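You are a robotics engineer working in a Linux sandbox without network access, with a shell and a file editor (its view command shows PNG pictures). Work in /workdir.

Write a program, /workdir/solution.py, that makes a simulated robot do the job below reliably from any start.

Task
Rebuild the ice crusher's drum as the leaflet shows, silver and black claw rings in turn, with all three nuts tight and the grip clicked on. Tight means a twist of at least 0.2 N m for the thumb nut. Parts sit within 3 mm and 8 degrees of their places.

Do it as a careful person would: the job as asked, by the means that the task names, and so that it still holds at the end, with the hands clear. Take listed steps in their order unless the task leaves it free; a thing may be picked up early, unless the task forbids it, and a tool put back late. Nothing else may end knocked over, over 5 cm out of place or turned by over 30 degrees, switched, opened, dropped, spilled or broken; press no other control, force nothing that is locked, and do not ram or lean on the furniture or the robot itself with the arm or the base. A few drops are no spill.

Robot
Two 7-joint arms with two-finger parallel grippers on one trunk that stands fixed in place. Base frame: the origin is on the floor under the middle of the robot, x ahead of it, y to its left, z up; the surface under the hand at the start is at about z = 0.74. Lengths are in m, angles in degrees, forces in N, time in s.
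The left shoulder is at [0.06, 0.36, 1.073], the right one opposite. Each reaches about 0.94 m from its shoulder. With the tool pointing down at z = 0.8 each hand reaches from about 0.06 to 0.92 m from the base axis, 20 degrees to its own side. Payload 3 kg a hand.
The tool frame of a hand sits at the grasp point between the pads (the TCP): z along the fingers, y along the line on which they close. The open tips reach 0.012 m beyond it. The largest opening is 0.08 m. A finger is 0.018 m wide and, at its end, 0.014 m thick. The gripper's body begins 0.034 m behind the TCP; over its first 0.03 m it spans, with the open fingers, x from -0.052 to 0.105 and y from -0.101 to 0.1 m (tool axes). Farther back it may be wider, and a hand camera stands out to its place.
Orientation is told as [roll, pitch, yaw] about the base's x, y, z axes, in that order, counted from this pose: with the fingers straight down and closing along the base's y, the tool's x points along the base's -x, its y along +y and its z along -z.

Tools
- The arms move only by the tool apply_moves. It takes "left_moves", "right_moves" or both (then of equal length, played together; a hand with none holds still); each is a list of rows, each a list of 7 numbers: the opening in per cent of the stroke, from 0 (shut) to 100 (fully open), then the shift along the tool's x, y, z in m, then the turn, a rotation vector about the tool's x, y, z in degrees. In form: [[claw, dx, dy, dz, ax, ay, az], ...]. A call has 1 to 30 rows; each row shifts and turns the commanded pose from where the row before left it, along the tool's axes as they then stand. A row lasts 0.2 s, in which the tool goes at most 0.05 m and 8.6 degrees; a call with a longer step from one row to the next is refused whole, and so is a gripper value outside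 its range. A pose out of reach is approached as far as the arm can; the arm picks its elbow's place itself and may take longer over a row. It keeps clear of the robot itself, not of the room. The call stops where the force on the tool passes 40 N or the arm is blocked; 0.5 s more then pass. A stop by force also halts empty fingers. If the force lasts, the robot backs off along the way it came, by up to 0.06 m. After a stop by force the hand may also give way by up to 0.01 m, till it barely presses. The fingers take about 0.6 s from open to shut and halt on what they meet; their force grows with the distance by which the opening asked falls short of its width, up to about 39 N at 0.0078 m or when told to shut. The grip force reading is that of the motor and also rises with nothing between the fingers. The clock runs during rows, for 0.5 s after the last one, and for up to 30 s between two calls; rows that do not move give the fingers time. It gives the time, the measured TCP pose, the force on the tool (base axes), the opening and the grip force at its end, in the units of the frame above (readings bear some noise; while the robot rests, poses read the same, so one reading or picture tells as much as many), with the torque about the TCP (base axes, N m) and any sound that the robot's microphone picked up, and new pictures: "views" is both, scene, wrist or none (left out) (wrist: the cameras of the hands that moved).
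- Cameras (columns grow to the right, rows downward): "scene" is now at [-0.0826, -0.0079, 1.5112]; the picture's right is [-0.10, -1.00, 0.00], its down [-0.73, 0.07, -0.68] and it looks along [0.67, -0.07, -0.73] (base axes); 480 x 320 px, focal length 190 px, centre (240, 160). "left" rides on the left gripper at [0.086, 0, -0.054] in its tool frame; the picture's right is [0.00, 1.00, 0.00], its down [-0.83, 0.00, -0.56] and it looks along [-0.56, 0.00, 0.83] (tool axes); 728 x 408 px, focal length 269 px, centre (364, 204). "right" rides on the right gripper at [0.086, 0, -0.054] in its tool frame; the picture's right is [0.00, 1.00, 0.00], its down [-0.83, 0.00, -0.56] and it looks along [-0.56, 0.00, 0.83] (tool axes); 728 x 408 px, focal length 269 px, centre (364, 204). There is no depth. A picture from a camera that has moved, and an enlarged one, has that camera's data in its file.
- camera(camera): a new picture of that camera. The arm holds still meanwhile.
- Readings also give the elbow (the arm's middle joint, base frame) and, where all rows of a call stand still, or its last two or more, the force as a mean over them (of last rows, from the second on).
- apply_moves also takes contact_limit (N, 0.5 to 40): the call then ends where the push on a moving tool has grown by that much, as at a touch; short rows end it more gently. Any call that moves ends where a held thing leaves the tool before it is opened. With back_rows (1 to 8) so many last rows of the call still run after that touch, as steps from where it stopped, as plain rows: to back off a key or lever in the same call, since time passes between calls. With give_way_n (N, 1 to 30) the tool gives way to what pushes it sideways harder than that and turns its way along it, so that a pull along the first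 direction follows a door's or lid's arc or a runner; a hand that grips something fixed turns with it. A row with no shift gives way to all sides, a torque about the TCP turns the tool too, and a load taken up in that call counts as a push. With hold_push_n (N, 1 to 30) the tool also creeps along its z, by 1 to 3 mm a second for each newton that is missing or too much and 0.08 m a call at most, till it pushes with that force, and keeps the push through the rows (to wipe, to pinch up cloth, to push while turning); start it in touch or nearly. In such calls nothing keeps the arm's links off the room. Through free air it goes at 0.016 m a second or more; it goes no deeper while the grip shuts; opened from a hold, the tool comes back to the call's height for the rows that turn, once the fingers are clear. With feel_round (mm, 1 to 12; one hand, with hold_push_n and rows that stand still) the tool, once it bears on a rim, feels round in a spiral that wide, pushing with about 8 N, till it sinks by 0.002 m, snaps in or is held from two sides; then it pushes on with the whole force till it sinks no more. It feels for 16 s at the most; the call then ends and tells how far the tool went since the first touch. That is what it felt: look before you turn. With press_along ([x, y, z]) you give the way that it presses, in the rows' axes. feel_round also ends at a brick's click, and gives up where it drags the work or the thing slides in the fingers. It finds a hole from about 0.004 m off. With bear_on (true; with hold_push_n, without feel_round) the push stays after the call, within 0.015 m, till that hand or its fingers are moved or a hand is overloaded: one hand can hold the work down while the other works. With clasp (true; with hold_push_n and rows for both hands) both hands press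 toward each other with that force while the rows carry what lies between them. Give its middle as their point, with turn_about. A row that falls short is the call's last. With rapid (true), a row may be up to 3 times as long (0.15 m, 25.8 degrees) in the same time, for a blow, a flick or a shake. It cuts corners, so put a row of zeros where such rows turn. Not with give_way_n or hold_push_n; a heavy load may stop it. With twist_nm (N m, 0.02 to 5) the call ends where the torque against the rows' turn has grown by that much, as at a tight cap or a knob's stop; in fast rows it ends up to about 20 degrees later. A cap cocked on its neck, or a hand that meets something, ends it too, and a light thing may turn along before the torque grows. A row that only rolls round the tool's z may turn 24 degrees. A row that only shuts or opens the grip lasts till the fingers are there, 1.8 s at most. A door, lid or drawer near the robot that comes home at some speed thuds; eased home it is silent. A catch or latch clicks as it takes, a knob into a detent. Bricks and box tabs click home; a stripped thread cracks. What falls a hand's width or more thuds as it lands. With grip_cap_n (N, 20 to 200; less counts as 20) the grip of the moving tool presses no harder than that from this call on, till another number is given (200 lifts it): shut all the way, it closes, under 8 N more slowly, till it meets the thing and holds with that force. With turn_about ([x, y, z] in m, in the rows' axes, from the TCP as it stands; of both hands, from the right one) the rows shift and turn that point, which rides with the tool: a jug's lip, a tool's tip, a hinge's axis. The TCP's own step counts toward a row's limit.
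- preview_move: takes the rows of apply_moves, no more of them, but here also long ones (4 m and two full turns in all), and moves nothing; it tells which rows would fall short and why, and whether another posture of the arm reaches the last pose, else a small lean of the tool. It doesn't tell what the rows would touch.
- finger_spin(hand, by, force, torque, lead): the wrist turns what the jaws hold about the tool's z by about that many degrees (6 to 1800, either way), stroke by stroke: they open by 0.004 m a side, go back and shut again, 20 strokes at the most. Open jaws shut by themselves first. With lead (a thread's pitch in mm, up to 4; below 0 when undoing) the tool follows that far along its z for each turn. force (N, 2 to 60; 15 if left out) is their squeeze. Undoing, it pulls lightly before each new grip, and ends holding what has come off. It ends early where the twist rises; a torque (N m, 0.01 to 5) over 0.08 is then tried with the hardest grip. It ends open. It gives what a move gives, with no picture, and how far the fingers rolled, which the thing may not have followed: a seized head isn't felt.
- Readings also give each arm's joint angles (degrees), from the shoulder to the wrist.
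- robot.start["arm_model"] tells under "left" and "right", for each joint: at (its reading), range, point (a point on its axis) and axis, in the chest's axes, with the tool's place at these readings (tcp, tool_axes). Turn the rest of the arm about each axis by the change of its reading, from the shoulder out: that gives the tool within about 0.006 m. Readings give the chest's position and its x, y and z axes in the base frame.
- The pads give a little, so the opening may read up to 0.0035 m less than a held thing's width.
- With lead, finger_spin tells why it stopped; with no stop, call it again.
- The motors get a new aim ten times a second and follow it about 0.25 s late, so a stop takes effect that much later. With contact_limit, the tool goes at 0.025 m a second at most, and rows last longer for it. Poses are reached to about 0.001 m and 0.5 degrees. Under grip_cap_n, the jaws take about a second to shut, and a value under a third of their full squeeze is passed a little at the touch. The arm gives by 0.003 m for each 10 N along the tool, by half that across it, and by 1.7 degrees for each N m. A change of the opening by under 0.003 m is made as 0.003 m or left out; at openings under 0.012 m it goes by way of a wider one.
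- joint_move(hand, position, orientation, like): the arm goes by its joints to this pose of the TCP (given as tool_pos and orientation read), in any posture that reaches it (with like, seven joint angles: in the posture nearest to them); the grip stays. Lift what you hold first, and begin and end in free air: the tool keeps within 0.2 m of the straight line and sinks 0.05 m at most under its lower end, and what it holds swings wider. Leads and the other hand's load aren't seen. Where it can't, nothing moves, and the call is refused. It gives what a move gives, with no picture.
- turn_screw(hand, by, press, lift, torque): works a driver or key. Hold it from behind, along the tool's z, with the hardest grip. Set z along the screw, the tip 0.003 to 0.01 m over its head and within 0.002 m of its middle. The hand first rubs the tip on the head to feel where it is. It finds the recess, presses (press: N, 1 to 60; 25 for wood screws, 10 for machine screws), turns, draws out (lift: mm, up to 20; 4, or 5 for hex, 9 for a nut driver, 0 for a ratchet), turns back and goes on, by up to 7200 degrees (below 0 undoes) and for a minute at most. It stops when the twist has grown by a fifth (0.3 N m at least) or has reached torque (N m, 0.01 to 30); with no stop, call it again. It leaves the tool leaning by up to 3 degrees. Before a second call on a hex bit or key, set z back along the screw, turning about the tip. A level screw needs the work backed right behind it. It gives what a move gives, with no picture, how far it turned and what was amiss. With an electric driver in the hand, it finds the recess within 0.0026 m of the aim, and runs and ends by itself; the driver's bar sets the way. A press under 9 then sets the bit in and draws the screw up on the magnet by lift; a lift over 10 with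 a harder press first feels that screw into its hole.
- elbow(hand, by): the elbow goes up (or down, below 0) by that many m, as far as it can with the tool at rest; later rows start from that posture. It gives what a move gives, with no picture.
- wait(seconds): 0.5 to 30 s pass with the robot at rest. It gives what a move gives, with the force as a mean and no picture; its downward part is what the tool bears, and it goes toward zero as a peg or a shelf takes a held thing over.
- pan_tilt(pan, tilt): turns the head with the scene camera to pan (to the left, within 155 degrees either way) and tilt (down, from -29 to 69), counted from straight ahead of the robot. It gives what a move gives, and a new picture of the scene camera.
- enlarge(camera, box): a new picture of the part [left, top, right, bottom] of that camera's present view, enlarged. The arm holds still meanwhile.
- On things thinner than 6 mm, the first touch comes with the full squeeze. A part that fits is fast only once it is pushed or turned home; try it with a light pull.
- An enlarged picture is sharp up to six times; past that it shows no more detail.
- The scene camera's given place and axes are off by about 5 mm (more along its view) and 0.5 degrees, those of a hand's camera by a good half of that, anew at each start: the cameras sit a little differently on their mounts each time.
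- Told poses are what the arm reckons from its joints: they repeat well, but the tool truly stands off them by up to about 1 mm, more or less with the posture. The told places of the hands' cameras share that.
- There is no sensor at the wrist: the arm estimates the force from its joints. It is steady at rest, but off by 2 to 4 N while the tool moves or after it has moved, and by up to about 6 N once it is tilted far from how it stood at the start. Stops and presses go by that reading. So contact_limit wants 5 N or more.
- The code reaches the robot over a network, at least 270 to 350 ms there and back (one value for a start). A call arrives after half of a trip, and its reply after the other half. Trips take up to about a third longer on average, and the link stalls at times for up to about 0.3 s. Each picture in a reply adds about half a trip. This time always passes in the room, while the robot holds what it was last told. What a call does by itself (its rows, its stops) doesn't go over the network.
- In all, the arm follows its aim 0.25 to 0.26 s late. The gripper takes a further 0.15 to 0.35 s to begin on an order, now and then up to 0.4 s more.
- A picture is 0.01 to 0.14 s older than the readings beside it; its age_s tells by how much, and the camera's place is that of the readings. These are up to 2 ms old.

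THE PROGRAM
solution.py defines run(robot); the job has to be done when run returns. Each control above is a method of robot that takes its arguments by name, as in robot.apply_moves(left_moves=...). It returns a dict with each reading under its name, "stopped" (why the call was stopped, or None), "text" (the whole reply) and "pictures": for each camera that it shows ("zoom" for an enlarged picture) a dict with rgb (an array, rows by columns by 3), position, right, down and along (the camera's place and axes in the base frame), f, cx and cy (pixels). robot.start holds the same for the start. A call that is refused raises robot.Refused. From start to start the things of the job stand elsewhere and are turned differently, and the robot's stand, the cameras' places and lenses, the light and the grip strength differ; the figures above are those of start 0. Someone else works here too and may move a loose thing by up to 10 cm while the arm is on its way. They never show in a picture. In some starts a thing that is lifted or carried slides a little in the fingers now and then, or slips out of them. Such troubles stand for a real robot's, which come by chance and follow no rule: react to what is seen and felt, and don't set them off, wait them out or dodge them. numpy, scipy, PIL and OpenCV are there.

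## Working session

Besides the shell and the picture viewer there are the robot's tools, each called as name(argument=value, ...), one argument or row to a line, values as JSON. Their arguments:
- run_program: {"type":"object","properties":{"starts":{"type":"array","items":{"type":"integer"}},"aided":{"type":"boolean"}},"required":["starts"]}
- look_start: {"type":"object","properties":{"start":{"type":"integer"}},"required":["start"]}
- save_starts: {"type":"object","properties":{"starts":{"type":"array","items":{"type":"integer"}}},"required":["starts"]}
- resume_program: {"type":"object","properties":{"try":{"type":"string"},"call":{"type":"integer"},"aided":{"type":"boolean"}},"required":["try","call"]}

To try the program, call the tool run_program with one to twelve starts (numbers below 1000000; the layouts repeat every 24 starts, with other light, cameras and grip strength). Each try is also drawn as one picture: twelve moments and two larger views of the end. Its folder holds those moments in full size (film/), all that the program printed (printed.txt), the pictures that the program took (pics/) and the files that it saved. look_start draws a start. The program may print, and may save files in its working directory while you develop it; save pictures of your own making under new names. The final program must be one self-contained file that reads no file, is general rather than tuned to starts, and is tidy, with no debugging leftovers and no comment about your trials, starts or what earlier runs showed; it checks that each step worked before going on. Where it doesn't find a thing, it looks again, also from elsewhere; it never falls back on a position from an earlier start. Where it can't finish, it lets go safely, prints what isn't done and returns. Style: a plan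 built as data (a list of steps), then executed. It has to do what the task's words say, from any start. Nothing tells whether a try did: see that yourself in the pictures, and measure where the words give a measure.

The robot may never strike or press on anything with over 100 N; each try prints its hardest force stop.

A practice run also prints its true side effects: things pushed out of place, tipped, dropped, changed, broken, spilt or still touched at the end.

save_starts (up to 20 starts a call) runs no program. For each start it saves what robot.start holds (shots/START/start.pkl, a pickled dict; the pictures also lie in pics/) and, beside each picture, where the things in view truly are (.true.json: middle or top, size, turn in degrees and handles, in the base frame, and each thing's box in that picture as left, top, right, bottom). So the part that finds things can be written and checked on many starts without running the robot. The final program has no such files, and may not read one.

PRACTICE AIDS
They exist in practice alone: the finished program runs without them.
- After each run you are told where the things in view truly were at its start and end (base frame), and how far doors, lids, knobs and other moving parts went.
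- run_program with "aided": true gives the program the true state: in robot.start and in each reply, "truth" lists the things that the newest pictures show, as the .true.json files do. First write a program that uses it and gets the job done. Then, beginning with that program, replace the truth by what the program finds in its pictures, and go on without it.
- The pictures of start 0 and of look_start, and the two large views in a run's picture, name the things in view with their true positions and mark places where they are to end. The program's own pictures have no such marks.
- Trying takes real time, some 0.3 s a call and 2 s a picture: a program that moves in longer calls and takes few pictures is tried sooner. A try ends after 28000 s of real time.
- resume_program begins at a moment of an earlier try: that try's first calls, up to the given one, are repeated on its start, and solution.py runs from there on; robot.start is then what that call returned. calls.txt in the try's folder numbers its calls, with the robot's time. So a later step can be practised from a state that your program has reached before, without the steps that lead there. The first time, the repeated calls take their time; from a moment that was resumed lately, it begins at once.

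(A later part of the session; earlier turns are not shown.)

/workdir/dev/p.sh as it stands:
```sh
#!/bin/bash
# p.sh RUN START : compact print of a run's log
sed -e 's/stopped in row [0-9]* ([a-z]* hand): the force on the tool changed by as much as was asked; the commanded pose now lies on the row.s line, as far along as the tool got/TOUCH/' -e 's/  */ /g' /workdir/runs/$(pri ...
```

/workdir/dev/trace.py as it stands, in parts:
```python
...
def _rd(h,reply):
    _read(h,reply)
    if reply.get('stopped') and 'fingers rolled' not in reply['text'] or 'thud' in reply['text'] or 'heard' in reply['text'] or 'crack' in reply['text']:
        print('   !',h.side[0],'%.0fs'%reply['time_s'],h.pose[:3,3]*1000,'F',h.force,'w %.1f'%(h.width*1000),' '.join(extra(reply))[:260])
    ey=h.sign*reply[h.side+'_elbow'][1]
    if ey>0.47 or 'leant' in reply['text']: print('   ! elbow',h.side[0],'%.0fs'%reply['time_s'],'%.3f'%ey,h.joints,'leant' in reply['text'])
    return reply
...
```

run_program(
  starts=[1,2,3,5,8,9],
  aided=true,
)

```text
start 1: the program ran to its end; ended at 1697 s after 600 calls; force stops 1, the hardest at 44 N; side effects: none; picture: runs/026_start1/film.png
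truly, at the start (base frame, m): silver claw ring middle [0.616, 0.305, 0.759], turned -90.0 degrees; comb piece middle [0.612, -0.209, 0.759], turned -87.0 degrees; black claw ring middle [0.718, 0.205, 0.759], turned -73.0 degrees; comb piece middle [0.594, -0.324, 0.76], turned -35.0 degrees; silver claw ring middle [0.832, 0.313, 0.759], turned 79.0 degrees; comb piece middle [0.718, -0.209, 0.759], turned -92.0 degrees; black claw ring middle [0.606, 0.172, 0.759], turned 116.0 degrees; comb piece middle [0.507, -0.166, 0.747], turned 2.0 degrees; silver claw ring middle [0.818, 0.17, 0.759], turned -18.0 degrees; comb piece middle [0.822, -0.209, 0.759], turned -86.0 degrees; black claw ring middle [0.718, 0.305, 0.759], turned -5.0 degrees; comb piece middle [0.719, -0.299, 0.759], turned 55.0 degrees; top plate middle [0.813, -0.129, 0.757], turned -90.0 degrees; brass bush middle [0.668, -0.12, 0.763], turned 37.0 degrees; crank arm middle [0.633, 0.042, 0.767], turned 114.0 degrees; thumb nut middle [0.526, -0.008, 0.746], turned 113.0 degrees
truly, at the end (base frame, m): silver claw ring middle [0.757, 0.015, 0.773], turned -91.0 degrees; comb piece middle [0.757, -0.021, 0.839], turned -90.0 degrees; black claw ring middle [0.757, 0.014, 0.815], turned -91.0 degrees; comb piece middle [0.595, -0.328, 0.758], turned -38.0 degrees; silver claw ring middle [0.757, 0.014, 0.83], turned 150.0 degrees; comb piece middle [0.758, -0.022, 0.787], turned -91.0 degrees; black claw ring middle [0.757, 0.014, 0.787], turned 147.0 degrees; comb piece middle [0.757, -0.021, 0.81], turned -90.0 degrees; silver claw ring middle [0.757, 0.014, 0.801], turned -94.0 degrees; comb piece middle [0.757, -0.021, 0.773], turned -90.0 degrees; black claw ring middle [0.757,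 0.014, 0.844], turned -151.0 degrees; comb piece middle [0.757, -0.021, 0.825], turned -90.0 degrees; top plate middle [0.757, -0.004, 0.854], turned -91.0 degrees; brass bush middle [0.757, 0.014, 0.865], turned 35.0 degrees; crank arm middle [0.758, 0.054, 0.89], turned -90.0 degrees; thumb nut middle [0.727, -0.032, 0.862], turned 125.0 degrees
ean 0 skew 0 w 24 open 36 crowd 0.0
  inspect 0.83 [756.65  13.97 877.78   0.35  -4.04 -90.39] 
  inhand 0.85 [-0.78  0.06 -0.83 -0.61 -0.06  0.06] w 22.7
  base 0.73 [757.38  13.66 765.27   0.04   0.15 -90.74]
   ! short l 1564s [757.2  14.3 891.2  -0.2   0.2 -90.6] goal [757.12  14.58 888.06  -0.61   0.14 -90.58] [ 15.7  57.3  18.8  58.3 -17.2  67.  -57.5] 
  on post at 111.1
  check 0.50 [-0.43 -0.82  3.75  0.08 -0.3  -0.07]
crank: it is not on its seat
  base 0.65 [756.47  13.8  766.43   0.16  -0.11 -90.29]
  check 0.77 [ 0.43  0.01  4.13 -0.26 -3.54  0.09]
1580s crank: left home at [756.  14. 892.] spin -90 [-4.  0.] in part [ 0.  0. 14.] lean 0 skew 0 w 24 open 36 crowd 0.0
  inspect 0.81 [756.71  14.12 877.77   0.61  -4.06 -90.51] 
  inhand 0.72 [ 0.03  0.1  -1.26 -0.68 -0.48 -0.04] w 22.7
  base 0.65 [757.34  13.9  765.34   0.03   0.12 -90.8 ]
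   ! short l 1605s [757.5  13.9 891.1  -0.1   0.6 -90.9] goal [757.08  13.68 887.35  -0.37   0.65 -90.94] [ 18.4  56.9  14.3  58.  -13.5  66.9 -59.1] 
  on post at 111.8
  check 0.53 [-0.32 -0.3   4.13  0.96 -1.73  0.24]
crank: it is not on its seat
  base 0.54 [756.42  13.96 766.51   0.19  -0.09 -90.3 ]
  check 0.75 [ 0.45  0.3   4.35  0.8  -3.53  0.31]
1621s crank: left home at [756.  15. 892.] spin -90 [-4. -1.] in part [ 0.  0. 14.] lean 0 skew 0 w 24 open 36 crowd 0.0
  inspect 0.84 [757.02  14.26 877.74   1.8   -4.13 -90.27] 
  inhand 0.73 [-1.13  0.   -0.69  1.42 -0.4   0.03] w 22.7
  base 0.70 [757.47  14.05 765.35   0.04   0.06 -90.92]
   ! short l 1644s [757.2  14.7 890.3   1.9   0.5 -91.1] goal [757.4   15.56 887.43   1.67   0.59 -90.81] [ 16.3  55.3  17.   62.1 -17.1  63.2 -57.4] 
  on post at 111.1
  check 0.48 [-0.   -0.28  4.12 -0.27 -0.17  0.18]
crank: it is not on its seat
  base 0.67 [756.6   13.92 766.43   0.22  -0.08 -90.29]
  check 0.78 [ 0.36  0.19  4.26 -0.36 -3.58  0.1 ]
1661s crank: left home at [756.  15. 892.] spin -90 [-4.  0.] in part [ 0.  0. 14.] lean 0 skew 0 w 24 open 36 crowd 0.0
  inspect 0.85 [757.08  14.06 877.96   0.57  -4.19 -90.44] 
  inhand 0.86 [-0.97  0.42 -0.28 -0.09  0.08 -0.11] w 22.7
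  base 0.71 [757.53  14.11 765.27   0.05   0.07 -90.8 ]
   ! short l 1685s [757.4  15.  891.6   0.   -0.3 -90.6] goal [757.25  15.58 888.4    0.01  -0.21 -90.76] [ 14.9  57.   19.8  59.3 -17.8  66.2 -57.4] 
  on post at 111.2
  check 0.47 [-0.05 -0.54  4.16 -0.01 -0.13  0.06]
crank: it is not on its seat
Stopped: the crank could not be put in place. Not done: crank, thumb nut, grip.

start 2: the program ran to its end; ended at 1423 s after 453 calls; force stops 1, the hardest at 43 N; side effects: none; picture: runs/026_start2/film.png
truly, at the start (base frame, m): silver claw ring middle [0.548, 0.38, 0.759], turned 154.0 degrees; comb piece middle [0.52, -0.175, 0.76], turned 120.0 degrees; black claw ring middle [0.668, 0.255, 0.759], turned -73.0 degrees; comb piece middle [0.582, -0.073, 0.759], turned -94.0 degrees; silver claw ring middle [0.793, 0.393, 0.759], turned -120.0 degrees; comb piece middle [0.651, -0.148, 0.759], turned 9.0 degrees; black claw ring middle [0.549, 0.272, 0.759], turned -83.0 degrees; comb piece middle [0.681, -0.227, 0.759], turned 81.0 degrees; silver claw ring middle [0.77, 0.255, 0.759], turned -22.0 degrees; comb piece middle [0.772, -0.159, 0.759], turned -86.0 degrees; black claw ring middle [0.668, 0.355, 0.759], turned -5.0 degrees; comb piece middle [0.774, -0.231, 0.759], turned -93.0 degrees; top plate middle [0.763, -0.079, 0.757], turned -90.0 degrees; brass bush middle [0.596, -0.239, 0.763], turned -158.0 degrees; crank arm middle [0.504, 0.172, 0.765], turned 18.0 degrees; thumb nut middle [0.452, -0.012, 0.746], turned -102.0 degrees
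truly, at the end (base frame, m): silver claw ring middle [0.709, 0.065, 0.801], turned 30.0 degrees; comb piece middle [0.708, 0.029, 0.829], turned -91.0 degrees; black claw ring middle [0.708, 0.064, 0.787], turned -90.0 degrees; comb piece middle [0.708, 0.029, 0.815], turned -91.0 degrees; silver claw ring middle [0.708, 0.064, 0.829], turned 89.0 degrees; comb piece middle [0.708, 0.028, 0.773], turned -91.0 degrees; black claw ring middle [0.708, 0.064, 0.815], turned -90.0 degrees; comb piece middle [0.708, 0.029, 0.843], turned -91.0 degrees; silver claw ring middle [0.708, 0.064, 0.773], turned -31.0 degrees; comb piece middle [0.708, 0.029, 0.787], turned -91.0 degrees; black claw ring middle [0.709, 0.064, 0.842], turned -150.0 degrees; comb piece middle [0.709, 0.029, 0.801], turned -91.0 degrees; top plate middle [0.708, 0.047, 0.855], turned -91.0 degrees; brass bush middle [0.709, 0.065, 0.861], turned -154.0 degrees; crank arm middle [0.711, 0.103, 0.887], turned -94.0 degrees; thumb nut middle [0.738, 0.017, 0.866], turned 43.0 degrees
okes: 4 stopped: the twist at the wrist rose to the torque asked for
   spin 1268s [708.6  64.9 910.2] [0.3, -0.11, -0.1] fingers rolled: 200.0 strokes: 4
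   spin 1281s [708.7  64.9 910.2] [0.23, -0.12, -0.16] fingers rolled: 1.0 strokes: 2 stopped: the twist at the wrist rose to the torque asked for
  check 0.74 [ 0.38  0.05 -1.46 -0.36  0.22 -1.15]
1282s grip: left over at [740. 171. 773.] spin -101 [-29.   6.] in part [-5. 10. 20.] lean 90 skew 0 w 40 open 52 crowd 3.8
  inspect 0.70 [ 756.74  160.69  761.63   90.01   -0.27 -101.8 ] 
  inhand 0.58 [ 1.91  0.15  0.35  0.38 -5.62  0.47] w 40.0
   ! elbow r 1337s 0.497 [ 37.7 -44.4 -30.4 168.8  29.1  20.4 -94.2] False
   ! elbow r 1341s 0.505 [  60.2  -37.1  -37.4  157.5  111.3   14.6 -204.9] False
  inhand 0.65 [-0.21  0.01  0.01 -0.37  1.34 -0.61] w 40.0
  inhand 0.72 [ -3.13   0.38  -4.58  -3.25 -21.1   12.43] w 44.5
  inhand 0.71 [ 0.3   0.16 -0.36  1.08 -0.14  3.63] w 20.8
  base 0.32 [706.15  64.12 766.14   0.02   0.32 -90.4 ]
  base 0.74 [707.51  62.3  871.6   -0.06   0.15 -93.39]
   ! r 1383s [712.7 142.1 921.8] F [-0.6  2.5  0.7] w 20.8 stopped in row 5 (right hand): the force on the tool changed by as much as was asked; the commanded pose now lies on the row's line, as far along as the tool got
  on post at 125.6
   ! short r 1389s [712.3 141.4 978.2   0.1  -7.2  59.5] goal [712.29 142.02 992.81   0.     0.    59.53] [-134.8  -70.9  145.    24.3   36.3   82.6  -28.3] right hand out of reach, approached as far as the arm can: row 1 (row 1: the arm is stretched; short by 0.015 m and 7.0 degrees)
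grip: the right hand was stopped on its way: it fell short
   ! short r 1393s [ 707.6  135.8 1022.9    0.1   -7.2   59.5] goal [ 709.19  135.96 1027.81    0.1    -7.2    59.5 ] [-135.8  -66.2  150.3   25.1   30.4   85.1  -27.6] right hand out of reach, approached as far as the arm can: row 1 (row 1: joint 3 at its end (1 is at the shoulder); short by 0.006 m and 0.0 degrees)
   ! elbow r 1398s 0.551 [-137.5   51.5  130.6  155.   -39.5   69.6   22.4] False
  base 0.71 [709.17  64.16 765.14   0.16   0.01 -90.6 ]
  base 0.52 [708.33  64.53 872.88  -1.01  -0.4  -93.88]
  check 0.80 [0.62 0.   1.18 0.97 0.32 1.05]
   ! l 1416s [715.  143.8 935.1] F [-1.  -2.6  0.2] w 0.0 heard: snap stopped in row 6 (left hand): the force on the tool changed by as much as was asked; the commanded pose now lies on the row's line, as far along as the tool got
  check 0.77 [ 0.76 -0.12 -0.1   1.06  0.26  0.08]
The drum is rebuilt.

start 3: the program ran to its end; ended at 1518 s after 757 calls; force stops 0; side effects: none; picture: runs/026_start3/film.png
truly, at the start (base frame, m): silver claw ring middle [0.512, 0.333, 0.757], turned -105.0 degrees; comb piece middle [0.545, -0.239, 0.759], turned -111.0 degrees; black claw ring middle [0.661, 0.251, 0.759], turned -178.0 degrees; comb piece middle [0.511, -0.327, 0.751], turned -123.0 degrees; silver claw ring middle [0.817, 0.308, 0.759], turned -167.0 degrees; comb piece middle [0.483, -0.01, 0.747], turned -131.0 degrees; black claw ring middle [0.554, 0.229, 0.759], turned 102.0 degrees; comb piece middle [0.641, -0.249, 0.759], turned -70.0 degrees; silver claw ring middle [0.763, 0.17, 0.759], turned -107.0 degrees; comb piece middle [0.738, -0.218, 0.759], turned 104.0 degrees; black claw ring middle [0.645, 0.346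, 0.759], turned -37.0 degrees; comb piece middle [0.774, -0.281, 0.759], turned -93.0 degrees; top plate middle [0.763, -0.129, 0.757], turned -90.0 degrees; brass bush middle [0.528, -0.157, 0.763], turned 173.0 degrees; crank arm middle [0.657, 0.113, 0.767], turned 157.0 degrees; thumb nut middle [0.461, -0.095, 0.746], turned 29.0 degrees
truly, at the end (base frame, m): silver claw ring middle [0.706, 0.014, 0.832], turned 152.0 degrees; comb piece middle [0.706, -0.021, 0.818], turned -90.0 degrees; black claw ring middle [0.706, 0.014, 0.818], turned 150.0 degrees; comb piece middle [0.705, -0.021, 0.846], turned -90.0 degrees; silver claw ring middle [0.707, 0.014, 0.804], turned -150.0 degrees; comb piece middle [0.708, -0.021, 0.79], turned -90.0 degrees; black claw ring middle [0.708, 0.014, 0.79], turned 92.0 degrees; comb piece middle [0.705, -0.021, 0.832], turned -90.0 degrees; silver claw ring middle [0.709, 0.014, 0.776], turned -150.0 degrees; comb piece middle [0.707, -0.021, 0.804], turned -90.0 degrees; black claw ring middle [0.704, 0.014, 0.846], turned 151.0 degrees; comb piece middle [0.709, -0.021, 0.776], turned -90.0 degrees; top plate middle [0.801, -0.084, 0.757], turned 0.0 degrees; brass bush middle [0.528, -0.157, 0.763], turned 173.0 degrees; crank arm middle [0.655, 0.116, 0.767], turned 160.0 degrees; thumb nut middle [0.461, -0.095, 0.746], turned 29.0 degrees
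sked; the commanded pose now lies on the row's line, as far along as the tool got
top plate: the fingers did not get hold of the top plate
  base 0.13 [707.76  14.4  765.47  -0.03   0.02 -88.99]
  check 0.20 [-0.01  0.51 51.74  0.1  -0.42 -2.21]
survey 1344s [708.44  14.8  765.33   0.     0.   -88.97] cran:32 nut:27 nut:27 nut:24 top :23 bush:18
1344s top plate: right aside at [806. -83. 767.] spin 0 [0. 1.] in part [22.  0. 14.] lean 0 skew 0 w 40 open 52 crowd 1.2
  inspect 0.82 [783.52 -84.45 752.29   0.2    1.51   0.11] 
   ! r 1383s [807.8 -84.4 785.3] F [0.2 1.3 0.3] w 52.0 stopped in row 6 (right hand): the force on the tool changed by as much as was asked; the commanded pose now lies on the row's line, as far along as the tool got
   ! r 1385s [807.6 -84.2 785.2] F [-1.1  0.5  0.1] w 52.0 stopped in row 2 (right hand): the force on the tool changed by as much as was asked; the commanded pose now lies on the row's line, as far along as the tool got
top plate: the fingers did not get hold of the top plate
  base 0.15 [707.26  14.37 764.99   0.06   0.01 -88.63]
  check 0.18 [-0.09  0.13 20.13 -0.22  0.55 -0.99]
survey 1445s [708.44  14.8  765.33   0.     0.   -88.97] bush:33 cran:27 nut:18 nut:15 nut:6 top :-5 grip:-11
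1445s top plate: right aside at [784. -84. 768.] spin 1 [0. 1.] in part [ 0.  0. 14.] lean 0 skew 0 w 40 open 47 crowd 6.6
  inspect 0.82 [783.48 -84.46 751.72   0.22   1.28   0.03] 
   ! r 1485s [784.6 -83.4 785.2] F [-1.5  0.7 -1. ] w 46.9 stopped in row 5 (right hand): the force on the tool changed by as much as was asked; the commanded pose now lies on the row's line, as far along as the tool got
   ! r 1486s [784.8 -83.3 785.1] F [ 0.   1.6 -0.5] w 46.9 stopped in row 2 (right hand): the force on the tool changed by as much as was asked; the commanded pose now lies on the row's line, as far along as the tool got
top plate: the fingers did not get hold of the top plate
Stopped: the top plate could not be put in place. Not done: top plate, bush, first rod nut, second rod nut, crank, thumb nut, grip.
  inhand 0.34 [-1.05  2.32 -4.09 -0.43 -0.64 -0.08] w 11.7
1507s holds base [710.77  18.09 769.43   0.64   0.43 -88.88] [-0.4 -1.8  3. ]
   ! short l 1512s [706.2   9.5 895.2  -0.2   0.8   1. ] goal [707.83  12.1  894.29  -0.63   0.44   0.9 ] [19.3 45.4 12.5 77.6 -9.7 58.6 34.2] 
   ! l 1513s [708.3  11.1 964.8] F [-0.2 -1.4  0.9] w 0.0 stopped in row 3 (left hand): the held thing left the tool; the commanded pose is now the measured one

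start 5: the program ran to its end; ended at 1603 s after 634 calls; force stops 1, the hardest at 44 N; side effects: none; picture: runs/026_start5/film.png
truly, at the start (base frame, m): silver claw ring middle [0.508, 0.395, 0.756], turned -160.0 degrees; comb piece middle [0.562, -0.159, 0.759], turned -87.0 degrees; black claw ring middle [0.668, 0.255, 0.759], turned -73.0 degrees; comb piece middle [0.53, -0.233, 0.759], turned 56.0 degrees; silver claw ring middle [0.77, 0.355, 0.759], turned -56.0 degrees; comb piece middle [0.677, -0.247, 0.759], turned -92.0 degrees; black claw ring middle [0.578, 0.237, 0.759], turned 178.0 degrees; comb piece middle [0.49, -0.059, 0.747], turned 12.0 degrees; silver claw ring middle [0.77, 0.255, 0.759], turned -22.0 degrees; comb piece middle [0.772, -0.159, 0.759], turned -86.0 degrees; black claw ring middle [0.668, 0.355, 0.759], turned -5.0 degrees; comb piece middle [0.774, -0.231, 0.759], turned -93.0 degrees; top plate middle [0.763, -0.079, 0.757], turned -90.0 degrees; brass bush middle [0.488, -0.15, 0.751], turned 49.0 degrees; crank arm middle [0.523, 0.153, 0.767], turned -166.0 degrees; thumb nut middle [0.526, 0.061, 0.758], turned 18.0 degrees
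truly, at the end (base frame, m): silver claw ring middle [0.709, 0.065, 0.829], turned 89.0 degrees; comb piece middle [0.708, 0.03, 0.801], turned -90.0 degrees; black claw ring middle [0.709, 0.065, 0.787], turned -90.0 degrees; comb piece middle [0.708, 0.029, 0.815], turned -90.0 degrees; silver claw ring middle [0.708, 0.065, 0.801], turned -90.0 degrees; comb piece middle [0.708, 0.03, 0.829], turned -90.0 degrees; black claw ring middle [0.708, 0.066, 0.815], turned 151.0 degrees; comb piece middle [0.708, 0.03, 0.843], turned -90.0 degrees; silver claw ring middle [0.708, 0.066, 0.773], turned -30.0 degrees; comb piece middle [0.708, 0.029, 0.773], turned -90.0 degrees; black claw ring middle [0.709, 0.066, 0.843], turned -89.0 degrees; comb piece middle [0.708, 0.03, 0.787], turned -90.0 degrees; top plate middle [0.708, 0.048, 0.855], turned -90.0 degrees; brass bush middle [0.708, 0.066, 0.862], turned 125.0 degrees; crank arm middle [0.708, 0.105, 0.886], turned -90.0 degrees; thumb nut middle [0.738, 0.018, 0.866], turned 171.0 degrees
8  0.42  0.69 -0.9   0.04  1.16]
survey 1195s [708.47  66.5  765.84   0.     0.   -90.2 ] grip:0 nut:-14
1195s thumb nut: NO CHOICE
thumb nut: there is no way to take the nut
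  base 0.67 [708.97  66.35 764.48   0.08  -0.1  -90.01]
  check 0.15 [ 0.38 -0.28 -1.67  0.01  0.34  0.21]
survey 1276s [708.17  66.54 765.72   0.     0.   -90.01] grip:2 nut:-6
1276s thumb nut: right aside at [ 774. -281.  759.] spin 101 [-29. -14.] in part [-2.  8. 11.] lean 60 skew 0 w 27 open 31 crowd 6.9
  inspect 0.80 [ 777.07 -283.46  746.06   29.48   -0.29   -1.25] 
   ! r 1319s [ 774.  -278.6  765.5] F [-1.5  1.6  0.1] w 30.4 stopped in row 7 (right hand): the force on the tool changed by as much as was asked; the commanded pose now lies on the row's line, as far along as the tool got
   ! r 1320s [ 774.3 -278.3  765.5] F [-0.6  1.5 -0.3] w 30.4 stopped in row 2 (right hand): the force on the tool changed by as much as was asked; the commanded pose now lies on the row's line, as far along as the tool got
thumb nut: the fingers did not get hold of the nut
  base 0.67 [708.58  65.95 765.61   0.15  -0.2  -90.02]
  check 0.12 [ 0.41 -0.15 -2.11 -0.38  0.32  0.2 ]
survey 1381s [708.25  66.32 765.71   0.     0.   -90.02] grip:7 nut:-8
1381s thumb nut: NO CHOICE
thumb nut: there is no way to take the nut
  base 0.63 [709.09  66.21 764.86   0.09  -0.12 -90.16]
  check 0.15 [ 0.22  0.02 -2.65 -0.08  0.46  0.15]
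survey 1464s [708.52  66.43 765.64   0.     0.   -90.16] grip:6 nut:-14
1464s thumb nut: NO CHOICE
thumb nut: there is no way to take the nut
  base 0.65 [709.13  66.34 764.85   0.06  -0.1  -90.  ]
  check 0.14 [ 0.35  0.16 -1.91 -0.01  0.32  0.04]
survey 1547s [708.64  66.53 765.59   0.     0.   -90.  ] grip:6 nut:1
1547s thumb nut: right aside at [ 775. -281.  759.] spin 101 [-29. -13.] in part [-2.  8. 11.] lean 60 skew 0 w 27 open 31 crowd 6.7
  inspect 0.77 [ 777.06 -283.79  746.1    29.42   -0.31   -1.4 ] 
   ! r 1591s [ 774.9 -279.3  765.2] F [-0.8 -0.4 -0.8] w 30.8 stopped in row 7 (right hand): the force on the tool changed by as much as was asked; the commanded pose now lies on the row's line, as far along as the tool got
   ! r 1592s [ 775.1 -278.8  765.2] F [-0.6  0.6 -0.8] w 30.8 stopped in row 2 (right hand): the force on the tool changed by as much as was asked; the commanded pose now lies on the row's line, as far along as the tool got
thumb nut: the fingers did not get hold of the nut
Stopped: the thumb nut could not be put in place. Not done: thumb nut, grip.

start 8: the program ran to its end; ended at 1272 s after 406 calls; force stops 1, the hardest at 45 N; side effects: none; picture: runs/026_start8/film.png
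truly, at the start (base frame, m): silver claw ring middle [0.566, 0.205, 0.759], turned -90.0 degrees; comb piece middle [0.584, -0.225, 0.759], turned -178.0 degrees; black claw ring middle [0.673, 0.065, 0.759], turned 82.0 degrees; comb piece middle [0.454, -0.273, 0.747], turned -29.0 degrees; silver claw ring middle [0.816, 0.23, 0.759], turned 4.0 degrees; comb piece middle [0.454, -0.373, 0.747], turned 26.0 degrees; black claw ring middle [0.554, 0.055, 0.759], turned 121.0 degrees; comb piece middle [0.642, -0.377, 0.759], turned 72.0 degrees; silver claw ring middle [0.77, 0.105, 0.759], turned -22.0 degrees; comb piece middle [0.775, -0.21, 0.759], turned -73.0 degrees; black claw ring middle [0.673, 0.241, 0.759], turned -31.0 degrees; comb piece middle [0.745, -0.393, 0.759], turned 176.0 degrees; top plate middle [0.675, -0.219, 0.757], turned -178.0 degrees; brass bush middle [0.619, -0.138, 0.763], turned 169.0 degrees; crank arm middle [0.577, -0.054, 0.767], turned -121.0 degrees; thumb nut middle [0.554, -0.367, 0.758], turned 81.0 degrees
truly, at the end (base frame, m): silver claw ring middle [0.708, -0.086, 0.773], turned -150.0 degrees; comb piece middle [0.707, -0.12, 0.801], turned -91.0 degrees; black claw ring middle [0.708, -0.086, 0.815], turned 89.0 degrees; comb piece middle [0.708, -0.121, 0.773], turned -91.0 degrees; silver claw ring middle [0.708, -0.085, 0.829], turned -151.0 degrees; comb piece middle [0.707, -0.122, 0.787], turned -91.0 degrees; black claw ring middle [0.708, -0.085, 0.787], turned 90.0 degrees; comb piece middle [0.707, -0.121, 0.829], turned -91.0 degrees; silver claw ring middle [0.707, -0.085, 0.801], turned -91.0 degrees; comb piece middle [0.707, -0.12, 0.843], turned -91.0 degrees; black claw ring middle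 [0.708, -0.085, 0.843], turned -151.0 degrees; comb piece middle [0.708, -0.121, 0.815], turned -91.0 degrees; top plate middle [0.708, -0.103, 0.855], turned -91.0 degrees; brass bush middle [0.708, -0.085, 0.862], turned -176.0 degrees; crank arm middle [0.708, -0.046, 0.888], turned -91.0 degrees; thumb nut middle [0.708, -0.085, 0.897], turned 161.0 degrees
5.9 915.4] F [-1.1 -0.3  0.7] w 25.7 stopped in row 4 (right hand): the force on the tool changed by as much as was asked; the commanded pose now lies on the row's line, as far along as the tool got
   push 10 {} [707.2 -85.9 915.4] -> [707.2 -86.  911.8] [-4.4 -2.4 10.5] 
   ! r 991s [707.2 -86.  911.9] F [-0.6 -0.7  2.1] w 25.5 stopped in row 3 (right hand): the force on the tool changed by as much as was asked; the commanded pose now lies on the row's line, as far along as the tool got
  on post at 132.1
   spin 1056s [707.8 -85.2 908.3] [-0.07, 0.01, 0.03] fingers rolled: 1050.0 strokes: 7
   spin 1118s [707.9 -85.2 905. ] [0.26, -0.09, -0.17] fingers rolled: 900.0 strokes: 6
   spin 1143s [707.9 -85.5 903.9] [-0.02, -0.08, -0.22] fingers rolled: 135.0 strokes: 3 stopped: the twist at the wrist rose to the torque asked for
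   spin 1157s [707.9 -85.7 905.7] [0.02, -0.18, -0.14] fingers rolled: 1.0 strokes: 2 stopped: the twist at the wrist rose to the torque asked for
  check 0.67 [-1.16  0.19 -1.54 -0.39  0.23 -0.27]
1192s grip: left aside at [580. 284. 756.] spin -100 [44. -8.] in part [ 0.  5. 34.] lean 45 skew 0 w 22 open 34 crowd 2.2
  inspect 0.76 [585.63 318.49 750.66  90.25  23.15 -10.15] 
   ! l 1207s [579.3 283.2 757.4] F [ 0.1  0.5 -1.1] w 34.6 stopped in row 8 (left hand): the force on the tool changed by as much as was asked; the commanded pose now lies on the row's line, as far along as the tool got
  inhand 0.66 [ 0.17  0.21 -0.69  1.04 -0.96  1.89] w 20.3
   ! l 1226s [547.5 107.6 786.7] F [ 0.5 -1.4 -0.1] w 20.3 stopped in row 12 (left hand): the force on the tool changed by as much as was asked; the commanded pose now lies on the row's line, as far along as the tool got
1229s set down grip [550.7  102.55 752.     0.     0.    -0.  ] tool [526.4 143.9 829.    0.2 -44.7 -60.2]
1229s grip: left home at [551. 103. 767.] spin -75 [ 0. -0.] in part [ 0.  0. 15.] lean 0 skew 0 w 22 open 34 crowd 0.0
  inspect 0.79 [550.14 103.15 751.8   -0.12  -0.04   0.7 ] 
  inhand 0.62 [-0.39 -0.09 -1.02 -0.17 -0.11  0.63] w 21.6
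  base 0.77 [707.02 -83.95 766.38  -0.02  -0.02 -90.8 ]
  base 0.68 [706.55 -83.17 874.55  -0.22   0.2  -91.35]
  on post at 118.3
   ! l 1264s [709.1  -3.3 936.4] F [ 1.  -1.6 -0.3] w 0.0 heard: snap stopped in row 7 (left hand): the force on the tool changed by as much as was asked; the commanded pose now lies on the row's line, as far along as the tool got
  check 0.76 [ 0.6   0.06 -0.73  0.07  0.4   0.92]
The drum is rebuilt.

start 9: the program ran to its end; ended at 1221 s after 614 calls; force stops 0; side effects: none; picture: runs/026_start9/film.png
truly, at the start (base frame, m): silver claw ring middle [0.521, 0.232, 0.759], turned -40.0 degrees; comb piece middle [0.574, -0.125, 0.759], turned -81.0 degrees; black claw ring middle [0.668, 0.105, 0.759], turned -73.0 degrees; comb piece middle [0.514, -0.396, 0.759], turned 53.0 degrees; silver claw ring middle [0.784, 0.218, 0.759], turned -21.0 degrees; comb piece middle [0.668, -0.309, 0.759], turned -92.0 degrees; black claw ring middle [0.566, 0.105, 0.759], turned -39.0 degrees; comb piece middle [0.668, -0.381, 0.759], turned -88.0 degrees; silver claw ring middle [0.77, 0.105, 0.759], turned -22.0 degrees; comb piece middle [0.772, -0.309, 0.759], turned -86.0 degrees; black claw ring middle [0.668, 0.205, 0.759], turned -5.0 degrees; comb piece middle [0.774, -0.381, 0.759], turned -93.0 degrees; top plate middle [0.763, -0.229, 0.757], turned -90.0 degrees; brass bush middle [0.485, -0.161, 0.751], turned 165.0 degrees; crank arm middle [0.561, -0.03, 0.767], turned -145.0 degrees; thumb nut middle [0.46, -0.107, 0.746], turned 112.0 degrees
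truly, at the end (base frame, m): silver claw ring middle [0.709, -0.084, 0.773], turned -90.0 degrees; comb piece middle [0.708, -0.12, 0.815], turned -90.0 degrees; black claw ring middle [0.709, -0.084, 0.815], turned -89.0 degrees; comb piece middle [0.709, -0.12, 0.829], turned -90.0 degrees; silver claw ring middle [0.709, -0.084, 0.829], turned -150.0 degrees; comb piece middle [0.709, -0.12, 0.801], turned -90.0 degrees; black claw ring middle [0.709, -0.084, 0.787], turned -90.0 degrees; comb piece middle [0.709, -0.119, 0.843], turned -90.0 degrees; silver claw ring middle [0.709, -0.084, 0.801], turned -29.0 degrees; comb piece middle [0.71, -0.119, 0.787], turned -90.0 degrees; black claw ring middle [0.709, -0.084, 0.843], turned -90.0 degrees; comb piece middle [0.709, -0.119, 0.773], turned -90.0 degrees; top plate middle [0.708, -0.105, 0.871], turned -87.0 degrees; brass bush middle [0.485, -0.161, 0.751], turned 165.0 degrees; crank arm middle [0.561, -0.03, 0.767], turned -145.0 degrees; thumb nut middle [0.46, -0.107, 0.746], turned 112.0 degrees
the tool got
   push 10 {} [ 739.4 -130.5  887.8] -> [ 738.4 -130.8  864. ] [-2.9 -0.7  0.7] 
  on post at 70.4
  check 0.86 [-0.77 -0.16  0.39 -0.18  0.06  0.11]
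761s top plate: right home at [ 795. -256.  767.] spin -0 [ 0. -0.] in part [47. 30. 14.] lean 0 skew 0 w 18 open 30 crowd 0.5
  inspect 0.89 [ 764.68 -209.04  751.37    0.02    0.02  -90.1 ] 
  inhand 0.92 [ 1.63  0.36 -0.12  0.18 -0.06 -0.98] w 19.7
  base 0.66 [710.68 -83.58 765.35  -0.    -0.1  -90.01]
   ! r 783s [ 744.1 -130.4  884.9] F [-1.   0.2 -1.1] w 19.7 stopped in row 10 (right hand): the force on the tool changed by as much as was asked; the commanded pose now lies on the row's line, as far along as the tool got
   push 10 {} [ 744.1 -130.4  884.9] -> [ 743.1 -130.6  883.1] [-5.6 -2.8  9.8] 
   ! r 787s [ 743.  -130.9  875.5] F [-2.5 -1.3 -0.4] w 19.6 stopped in row 4 (right hand): the force on the tool changed by as much as was asked; the commanded pose now lies on the row's line, as far along as the tool got
  on post at 96.1
  check 0.25 [ 0.1  -0.35 13.27 -0.17  0.91  0.33]
top plate: it is not on its seat
  base 0.43 [710.61 -82.9  765.11   0.08   0.04 -90.05]
  check 0.22 [ 0.1   0.61  9.67 -1.25 -0.37 -0.37]
survey 846s [710.38 -82.97 765.28   0.     0.   -90.05] nut:47 nut:46 nut:43 bush:39 cran:20 grip:10
top plate: no top plate for it is to be seen
  base 0.43 [711.03 -82.97 765.43   0.11   0.06 -90.12]
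  check 0.23 [-0.12  0.4  10.59 -0.66 -0.64 -0.34]
survey 933s [710.9  -83.07 765.29   0.     0.   -90.12] nut:36 nut:25 bush:23 nut:19 cran:13 grip:9
top plate: no top plate for it is to be seen
  base 0.45 [710.68 -83.08 765.23   0.12   0.03 -90.07]
  check 0.24 [ 0.27  0.13 11.58 -0.66 -0.28  0.08]
survey 1015s [710.43 -83.13 765.29   0.     0.   -90.07] nut:46 nut:24 cran:20 bush:19 grip:16 nut:15
top plate: no top plate for it is to be seen
  base 0.43 [711.15 -82.96 765.19   0.09   0.05 -90.12]
  check 0.19 [ 0.11  0.55  9.94 -1.35 -0.19 -0.27]
survey 1102s [710.93 -83.04 765.28   0.     0.   -90.12] nut:47 nut:44 nut:44 bush:34 cran:16 grip:14
top plate: no top plate for it is to be seen
  base 0.41 [710.86 -82.95 765.11   0.11   0.02 -90.05]
  check 0.22 [ 0.05  0.56 10.3  -0.79  0.11 -0.31]
survey 1186s [710.58 -82.98 765.27   0.     0.   -90.05] nut:35 nut:30 cran:27 bush:24 nut:20 grip:12
top plate: no top plate for it is to be seen
Stopped: the top plate could not be put in place. Not done: top plate, bush, first rod nut, second rod nut, crank, thumb nut, grip.
```

```bash
cd /workdir; sed -i "s|' '.join(extra(reply))\[:260\])|re.sub(r'stopped in row.*changed by as much.*got','TOUCH',' '.join(extra(reply)))[:260])|" dev/trace.py; dev/p.sh 26 1 170 | sed -n 3,125p
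```

```text
survey 58s [756.47 16.34 768.71 0.24 0.19 -89.76] top :41 ring:36 comb:35 comb:34 bush:34 ringS:32 nut:30 ringS:28 comb:27 ringS:25 ring:23 cran:23 ring:22 comb:19 nut:19
92s silver ring 1: left home at [615. 305. 771.] spin -60 [-0. -0.] in part [ 0. 0. 18.] lean 0 skew 0 w 26 open 38 crowd 0.1
 inspect 0.79 [615.72 305.3 751.89 -0.04 -0.08 30.36] shade 0.54
 inhand 0.81 [-1.04 -0.74 -0.55 0.08 -0.09 0.09] w 23.6
 base 0.78 [756.46 16.22 767.52 -0.01 0.18 -89.57]
 ! l 115s [756.6 16.7 890. ] F [ 1.8 -3.1 -1. ] w 23.6 TOUCH
 push 10 {} [756.6 16.7 890. ] -> [756.3 16.1 876.9] [ 1.2 -4.3 2.5] 
 on post at 87.3
 check 0.72 [ 0.86 0.72 -0.84 -0.07 -0.11 0.52]
130s comb 1: right home at [ 799. -219. 771.] spin 4 [-0. 0.] in part [ 0. -22. 19.] lean 0 skew 0 w 16 open 28 crowd 0.0
 inspect 0.91 [ 821.29 -218.22 751.89 -0.14 0.3 -86.03] 
 inhand 0.86 [-1.16 1.21 0.03 0.13 -0.06 1.02] w 16.4
 base 0.81 [756.53 16.7 765.48 -0.03 -0.04 -89.92]
 on post at 85.5
 check 0.86 [-0.68 -0.39 0.62 -0.08 0.21 0.01]
162s black ring 2: left home at [717. 205. 771.] spin -42 [ 0. -0.] in part [ 0. 0. 18.] lean 0 skew 0 w 26 open 38 crowd 0.0
 inspect 0.76 [717.62 204.79 751.65 -0.05 -0.04 47.26] shade -1.37
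 ! l 177s [717.1 205.3 834.8] F [ 0.1 -0.5 1.7] w 0.0 stopped in row 4 (left hand): the held thing left the tool; the commanded pose is now the measured one
black ring 2: the ring has left the fingers
 base 0.83 [756.86 14.64 766.46 0.03 -0.07 -89.89]
 check 0.23 [ 0.06 -0.02 59.31 -0.17 0.43 -0.29]
survey 232s [756.55 14.78 766.99 0. 0. -89.89] cran:43 bush:42 top :40 comb:37 ringS:30 comb:28 ringS:28 ring:27 ring:24 ring:21 comb:16 nut:16 comb:15 nut:7 grip:4 nut:-
265s black ring 2: left home at [605. 172. 771.] spin -94 [-0. -0.] in part [ 0. 0. 19.] lean 0 skew 0 w 26 open 38 crowd 0.0
 inspect 0.75 [605.5 171.92 751.32 -0.06 -0.08 56.08] shade -1.57
 inhand 0.80 [-0.66 0.7 -0.35 0.07 -0.05 0. ] w 23.6
 base 0.76 [756.63 15.36 766.55 -0.06 0.01 -89.78]
 on post at 87.8
 check 0.69 [ 0.23 0.48 -1.65 0.01 -0.13 -0.02]
300s comb 2: right home at [ 695. -217. 766.] spin -2 [0. 0.] in part [ 0. -22. 14.] lean 0 skew 0 w 16 open 28 crowd 0.0
 inspect 0.91 [ 716.28 -218.14 752.04 -0.24 0.29 -92.01] 
 inhand 0.81 [-1.15 -0.32 -0.68 0.25 0.57 1.91] w 16.6
 base 0.76 [756.87 16.93 765.06 0.01 -0.03 -90.03]
 on post at 91.5
 check 0.90 [ 0.06 0.4 0.95 -0.08 0.01 -0. ]
333s silver ring 3: left home at [816. 170. 771.] spin 13 [0. 0.] in part [ 0. 0. 18.] lean 0 skew 0 w 26 open 38 crowd 0.0
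 inspect 0.70 [817.68 169.57 752.36 -0.09 -0.09 42.72] shade 0.25
 inhand 0.79 [-0.63 0.39 -0.85 0.38 0.06 0.17] w 23.6
 base 0.62 [756.77 15.54 766.22 -0.01 0.09 -89.92]
 on post at 87.5
 check 0.74 [ 0.77 0.49 -0.12 0.01 -0.16 -0.36]
367s comb 3: right home at [ 590. -219. 766.] spin 3 [-0. -0.] in part [ 0. -22. 14.] lean 0 skew 0 w 16 open 28 crowd 0.0
 inspect 0.93 [ 611.52 -218.07 752.14 -0.17 0.35 -87. ] 
 ! r 380s [ 589.7 -220.1 834.3] F [-0.3 -0.8 -1.5] w 0.0 stopped in row 4 (right hand): the held thing left the tool; the commanded pose is now the measured one
comb 3: the comb has left the fingers
 base 0.79 [756.56 17.13 765.21 -0.01 -0.05 -90.05]
 check 0.52 [-0. 0.14 -8.32 0.91 0.27 0.01]
 check 0.42 [-0.1 0.4 -7.92 -0.21 0.61 0.04]
400s black ring 4: left home at [718. 206. 771.] spin -44 [0. 0.] in part [ 0. 0. 18.] lean 0 skew 0 w 26 open 38 crowd 0.0
 inspect 0.87 [719.66 205.9 751.66 -0.07 -0.08 44.92] shade -1.33
 inhand 0.85 [-1.15 0.05 -0.59 0.02 -0.03 0.08] w 23.6
 base 0.70 [756.81 15.54 766.71 -0.01 0.03 -89.87]
 on post at 87.1
 check 0.74 [ 0.21 0.48 -1.34 -0.02 -0.1 0.04]
434s comb 4: right home at [ 518. -185. 754.] spin 92 [ 0. -0.] in part [ 0. -22. 14.] lean 0 skew 0 w 16 open 28 crowd 1.9
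 inspect 0.92 [ 517.26 -163.88 740. 0.03 -0.06 2.27] 
 inhand 0.87 [ 2.37 0.6 -0.31 -0.33 -0.08 0.2 ] w 15.5
 base 0.75 [756.53 17.07 765.16 -0.02 0.01 -90.08]
 on post at 92.1
 check 0.69 [-0.1 -0.32 -3.85 0.8 2.74 0.15]
470s silver ring 5: left home at [830. 313. 772.] spin -131 [-0. 0.] in part [ 0. 0. 20.] lean 0 skew 0 w 26 open 38 crowd 0.4
 inspect 0.75 [831.98 312.92 752.12 0.06 0.02 79.07] shade 0.75
 inhand 0.76 [-0.74 -0.2 -0.71 -0.35 0.02 0.14] w 23.6
 base 0.65 [756.74 15.7 766.61 -0.04 0.02 -89.85]
 on post at 86.8
 check 0.73 [ 0.24 -0.02 -0.04 -1.15 2.16 -1.48]
507s comb 5: right home at [ 702. -272. 766.] spin 130 [ 0. -0.] in part [ 0. 27. 14.] lean 0 skew -15 w 16 open 33 crowd 0.0
 inspect 0.93 [ 724.56 -288.64 751.65 0.04 -0.03 55.09] 
 inhand 0.40 [-0.1 -0.43 1.42 -1.48 2.3 0.9 ] w 16.4
 base 0.65 [756.61 16.86 765.29 -0.06 -0.06 -90.02]
 ! r 536s [785. -29.1 885.2] F [ 2.1 -2. -1. ] w 16.4 TOUCH
 push 10 {} [785. -29.1 885.2] -> [784.7 -29.1 885.3] [ 0.5 -4.5 10.3] 
 ! r 539s [784.6 -29.1 884.6] F [ 0.7 -2.9 -0.2] w 16.4 TOUCH
 push 8 {'twist_nm': 0.4} [784.6 -29.1 884.6] -> [786.7 -30.6 882.9] [7.1 0.2 7.5] 
 ! short r 547s [786.5 -31.2 869.7 -1.9 -2.3 0.9] goal [786.7 -30.6 872.81 -1.9 -2.6 0.9 ] [ 33. 63.6 -16.4 49.8 13.1 66.7 19.8] 
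 on post at 87.8
 check 0.65 [ 0.21 -0.43 -4.34 -0.09 1.93 -0.07]
559s black ring 6: left home at [717. 305. 771.] spin 85 [-0. 0.] in part [ 0. 0. 18.] lean 0 skew 0 w 26 open 38 crowd 0.0
 inspect 0.81 [717.76 305.38 751.67 -0.04 -0.06 55.32] shade -2.38
 inhand 0.81 [ 0.34 0.08 -0.62 0.11 -0.01 0.09] w 23.6
 base 0.61 [757.53 14.66 765.39 0.16 -0.12 -90.12]
 on post at 86.6
 check 0.80 [ 0.3 -0.01 -0.8 -0.68 1.34 -1.41]
596s comb 6: right home at [ 601. -331. 766.] spin -40 [8. 2.] in part [ 0. 0. 10.] lean 0 skew 0 w 76 open 80 crowd 0.0
 inspect 0.34 [ 599.68 -327.65 755.32 9.44 11.12 -37.89] 
comb 6: the comb is not where it was seen
 base 0.72 [756.45 17.06 765.32 0.05 -0.04 -90.08]
 check 0.30 [ 0.27 -0.23 -3.1 0.39 -0.9 0.16]
survey 656s [756.39 17.16 765.25 0. 0. -90.08] comb:42 top :32 bush:26 nut:21 nut:20 cran:11 nut:-15
656s comb 6: right home at [ 583. -219. 766.] spin 3 [-0. -0.] in part [ 0. -22. 14.] lean 0 skew 0 w 16 open 28 crowd 0.0
 inspect 0.93 [ 604.01 -217.45 751.95 -0.14 0.38 -87.03] 
 ! r 701s [ 582.4 -219.3 950.7] F [-0.2 -0.1 -1. ] w 0.0 heard: thud stopped in row 4 (right hand): the held thing left the tool; the commanded pose is now the measured o
comb 6: the right hand was stopped on its way: stopped in row 4 (right hand): the held thing left the tool; the commanded pose is now the measured one
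 base 0.67 [756.56 17.08 765.49 -0.04 -0.04 -90.04]
 check 0.32 [-0.25 -0.01 -0.98 0.48 0.22 0.06]
survey 756s [756.73 17.22 765.29 0. 0. -90.04] top :44 bush:40 comb:30 nut:24 cran:24 nut:19 grip:8 nut:-21
756s comb 6: right home at [ 585. -217. 766.] spin 1 [0. 0.] in part [ 0. -22. 14.] lean 0 skew 0 w 16 open 28 crowd 0.0
 inspect 0.92 [ 605.94 -216.81 751.94 -0.17 0.33 -89.56] 
 inhand 0.87 [-0.99 0.1 -0.05 0.13 -0.14 2.08] w 16.6
 base 0.70 [756.13 16.89 765.03 -0.15 -0.05 -90.09]
 on post at 90.7
 check 0.63 [-0.28 0.3 -3.53 1.58 3.39 0.19]
814s top plate: right home at [ 781. -156. 767.] spin -0 [-0. 0.] in part [ 47. -30. 14.] lean 0 skew 0 w 18 open 30 crowd 0.5
 inspect 0.89 [ 811.7 -108.15 751.79 0.07 0.04 -90.01] 
 inhand 0.95 [-0.63 -0.38 0.04 0.22 -0.34 1.32] w 19.6
 base 0.71 [756.36 16.97 765.43 -0. -0.02 -90.13]
 on post at 85.4
 check 0.41 [ 0.24 0.76 2. 1.56 -0.45 0.42]
848s bush: left home at [ 667. -119. 773.] spin -75 [ 0. -0.] in part [ 0. 0. 12.] lean 0 skew 0 w 28 open 40 crowd 0.0
 inspect 0.92 [ 667.03 -119.73 761.26 0.04 0.27 2.57] 
 inhand 0.92 [-0.97 0. -1.02 -0.1 -0.17 -0.22] w 27.2
 base 0.64 [756.75 16.24 766.64 0.04 0.16 -89.94]
 ! short l 873s [756.8 16.1 876.6 0. 0.7 -75. ] goal [756.37 17.14 874.36 0.1 0.54 -75.02] [ 16.7 57.9 16.7 59. -16.1 65.6 -42.3] 
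 on post at 99.8
 ! l 884s [757.1 16.3 889.3] F [-2.9 0.6 4. ] w 16.0 TOUCH
 ! l 887s [757.8 16.4 886.3] F [0. 0. 6.8] w 16.2 TOUCH
 ! l 890s [759.2 16.5 886. ] F [-3.1 1.2 9.5] w 16.2 stopped in row 10 (left hand): the force on the tool passed its limit at 44 N (the readings are from after the stop);
 check 0.89 [ 0.5 0.24 0.04 -0.13 1.39 0.3 ]
898s first rod nut: right home at [ 500. -241. 754.] spin 60 [ 0. -0.] in part [ 0. 0. 14.] lean 0 skew 0 w 27 open 39 crowd 0.0
 inspect 0.71 [ 499.33 -242.32 739.96 -0.52 0.16 -1.58] 
 inhand 0.80 [-0.14 1.01 0.35 -0.22 -0.34 -0.65] w 25.9
 base 0.74 [756.53 16.76 765.2 -0.06 -0. -90.01]
 ! r 922s [787.6 -31.6 881.2] F [ 1.5 -0.9 0.1] w 25.9 TOUCH
 on post at 101.0
```

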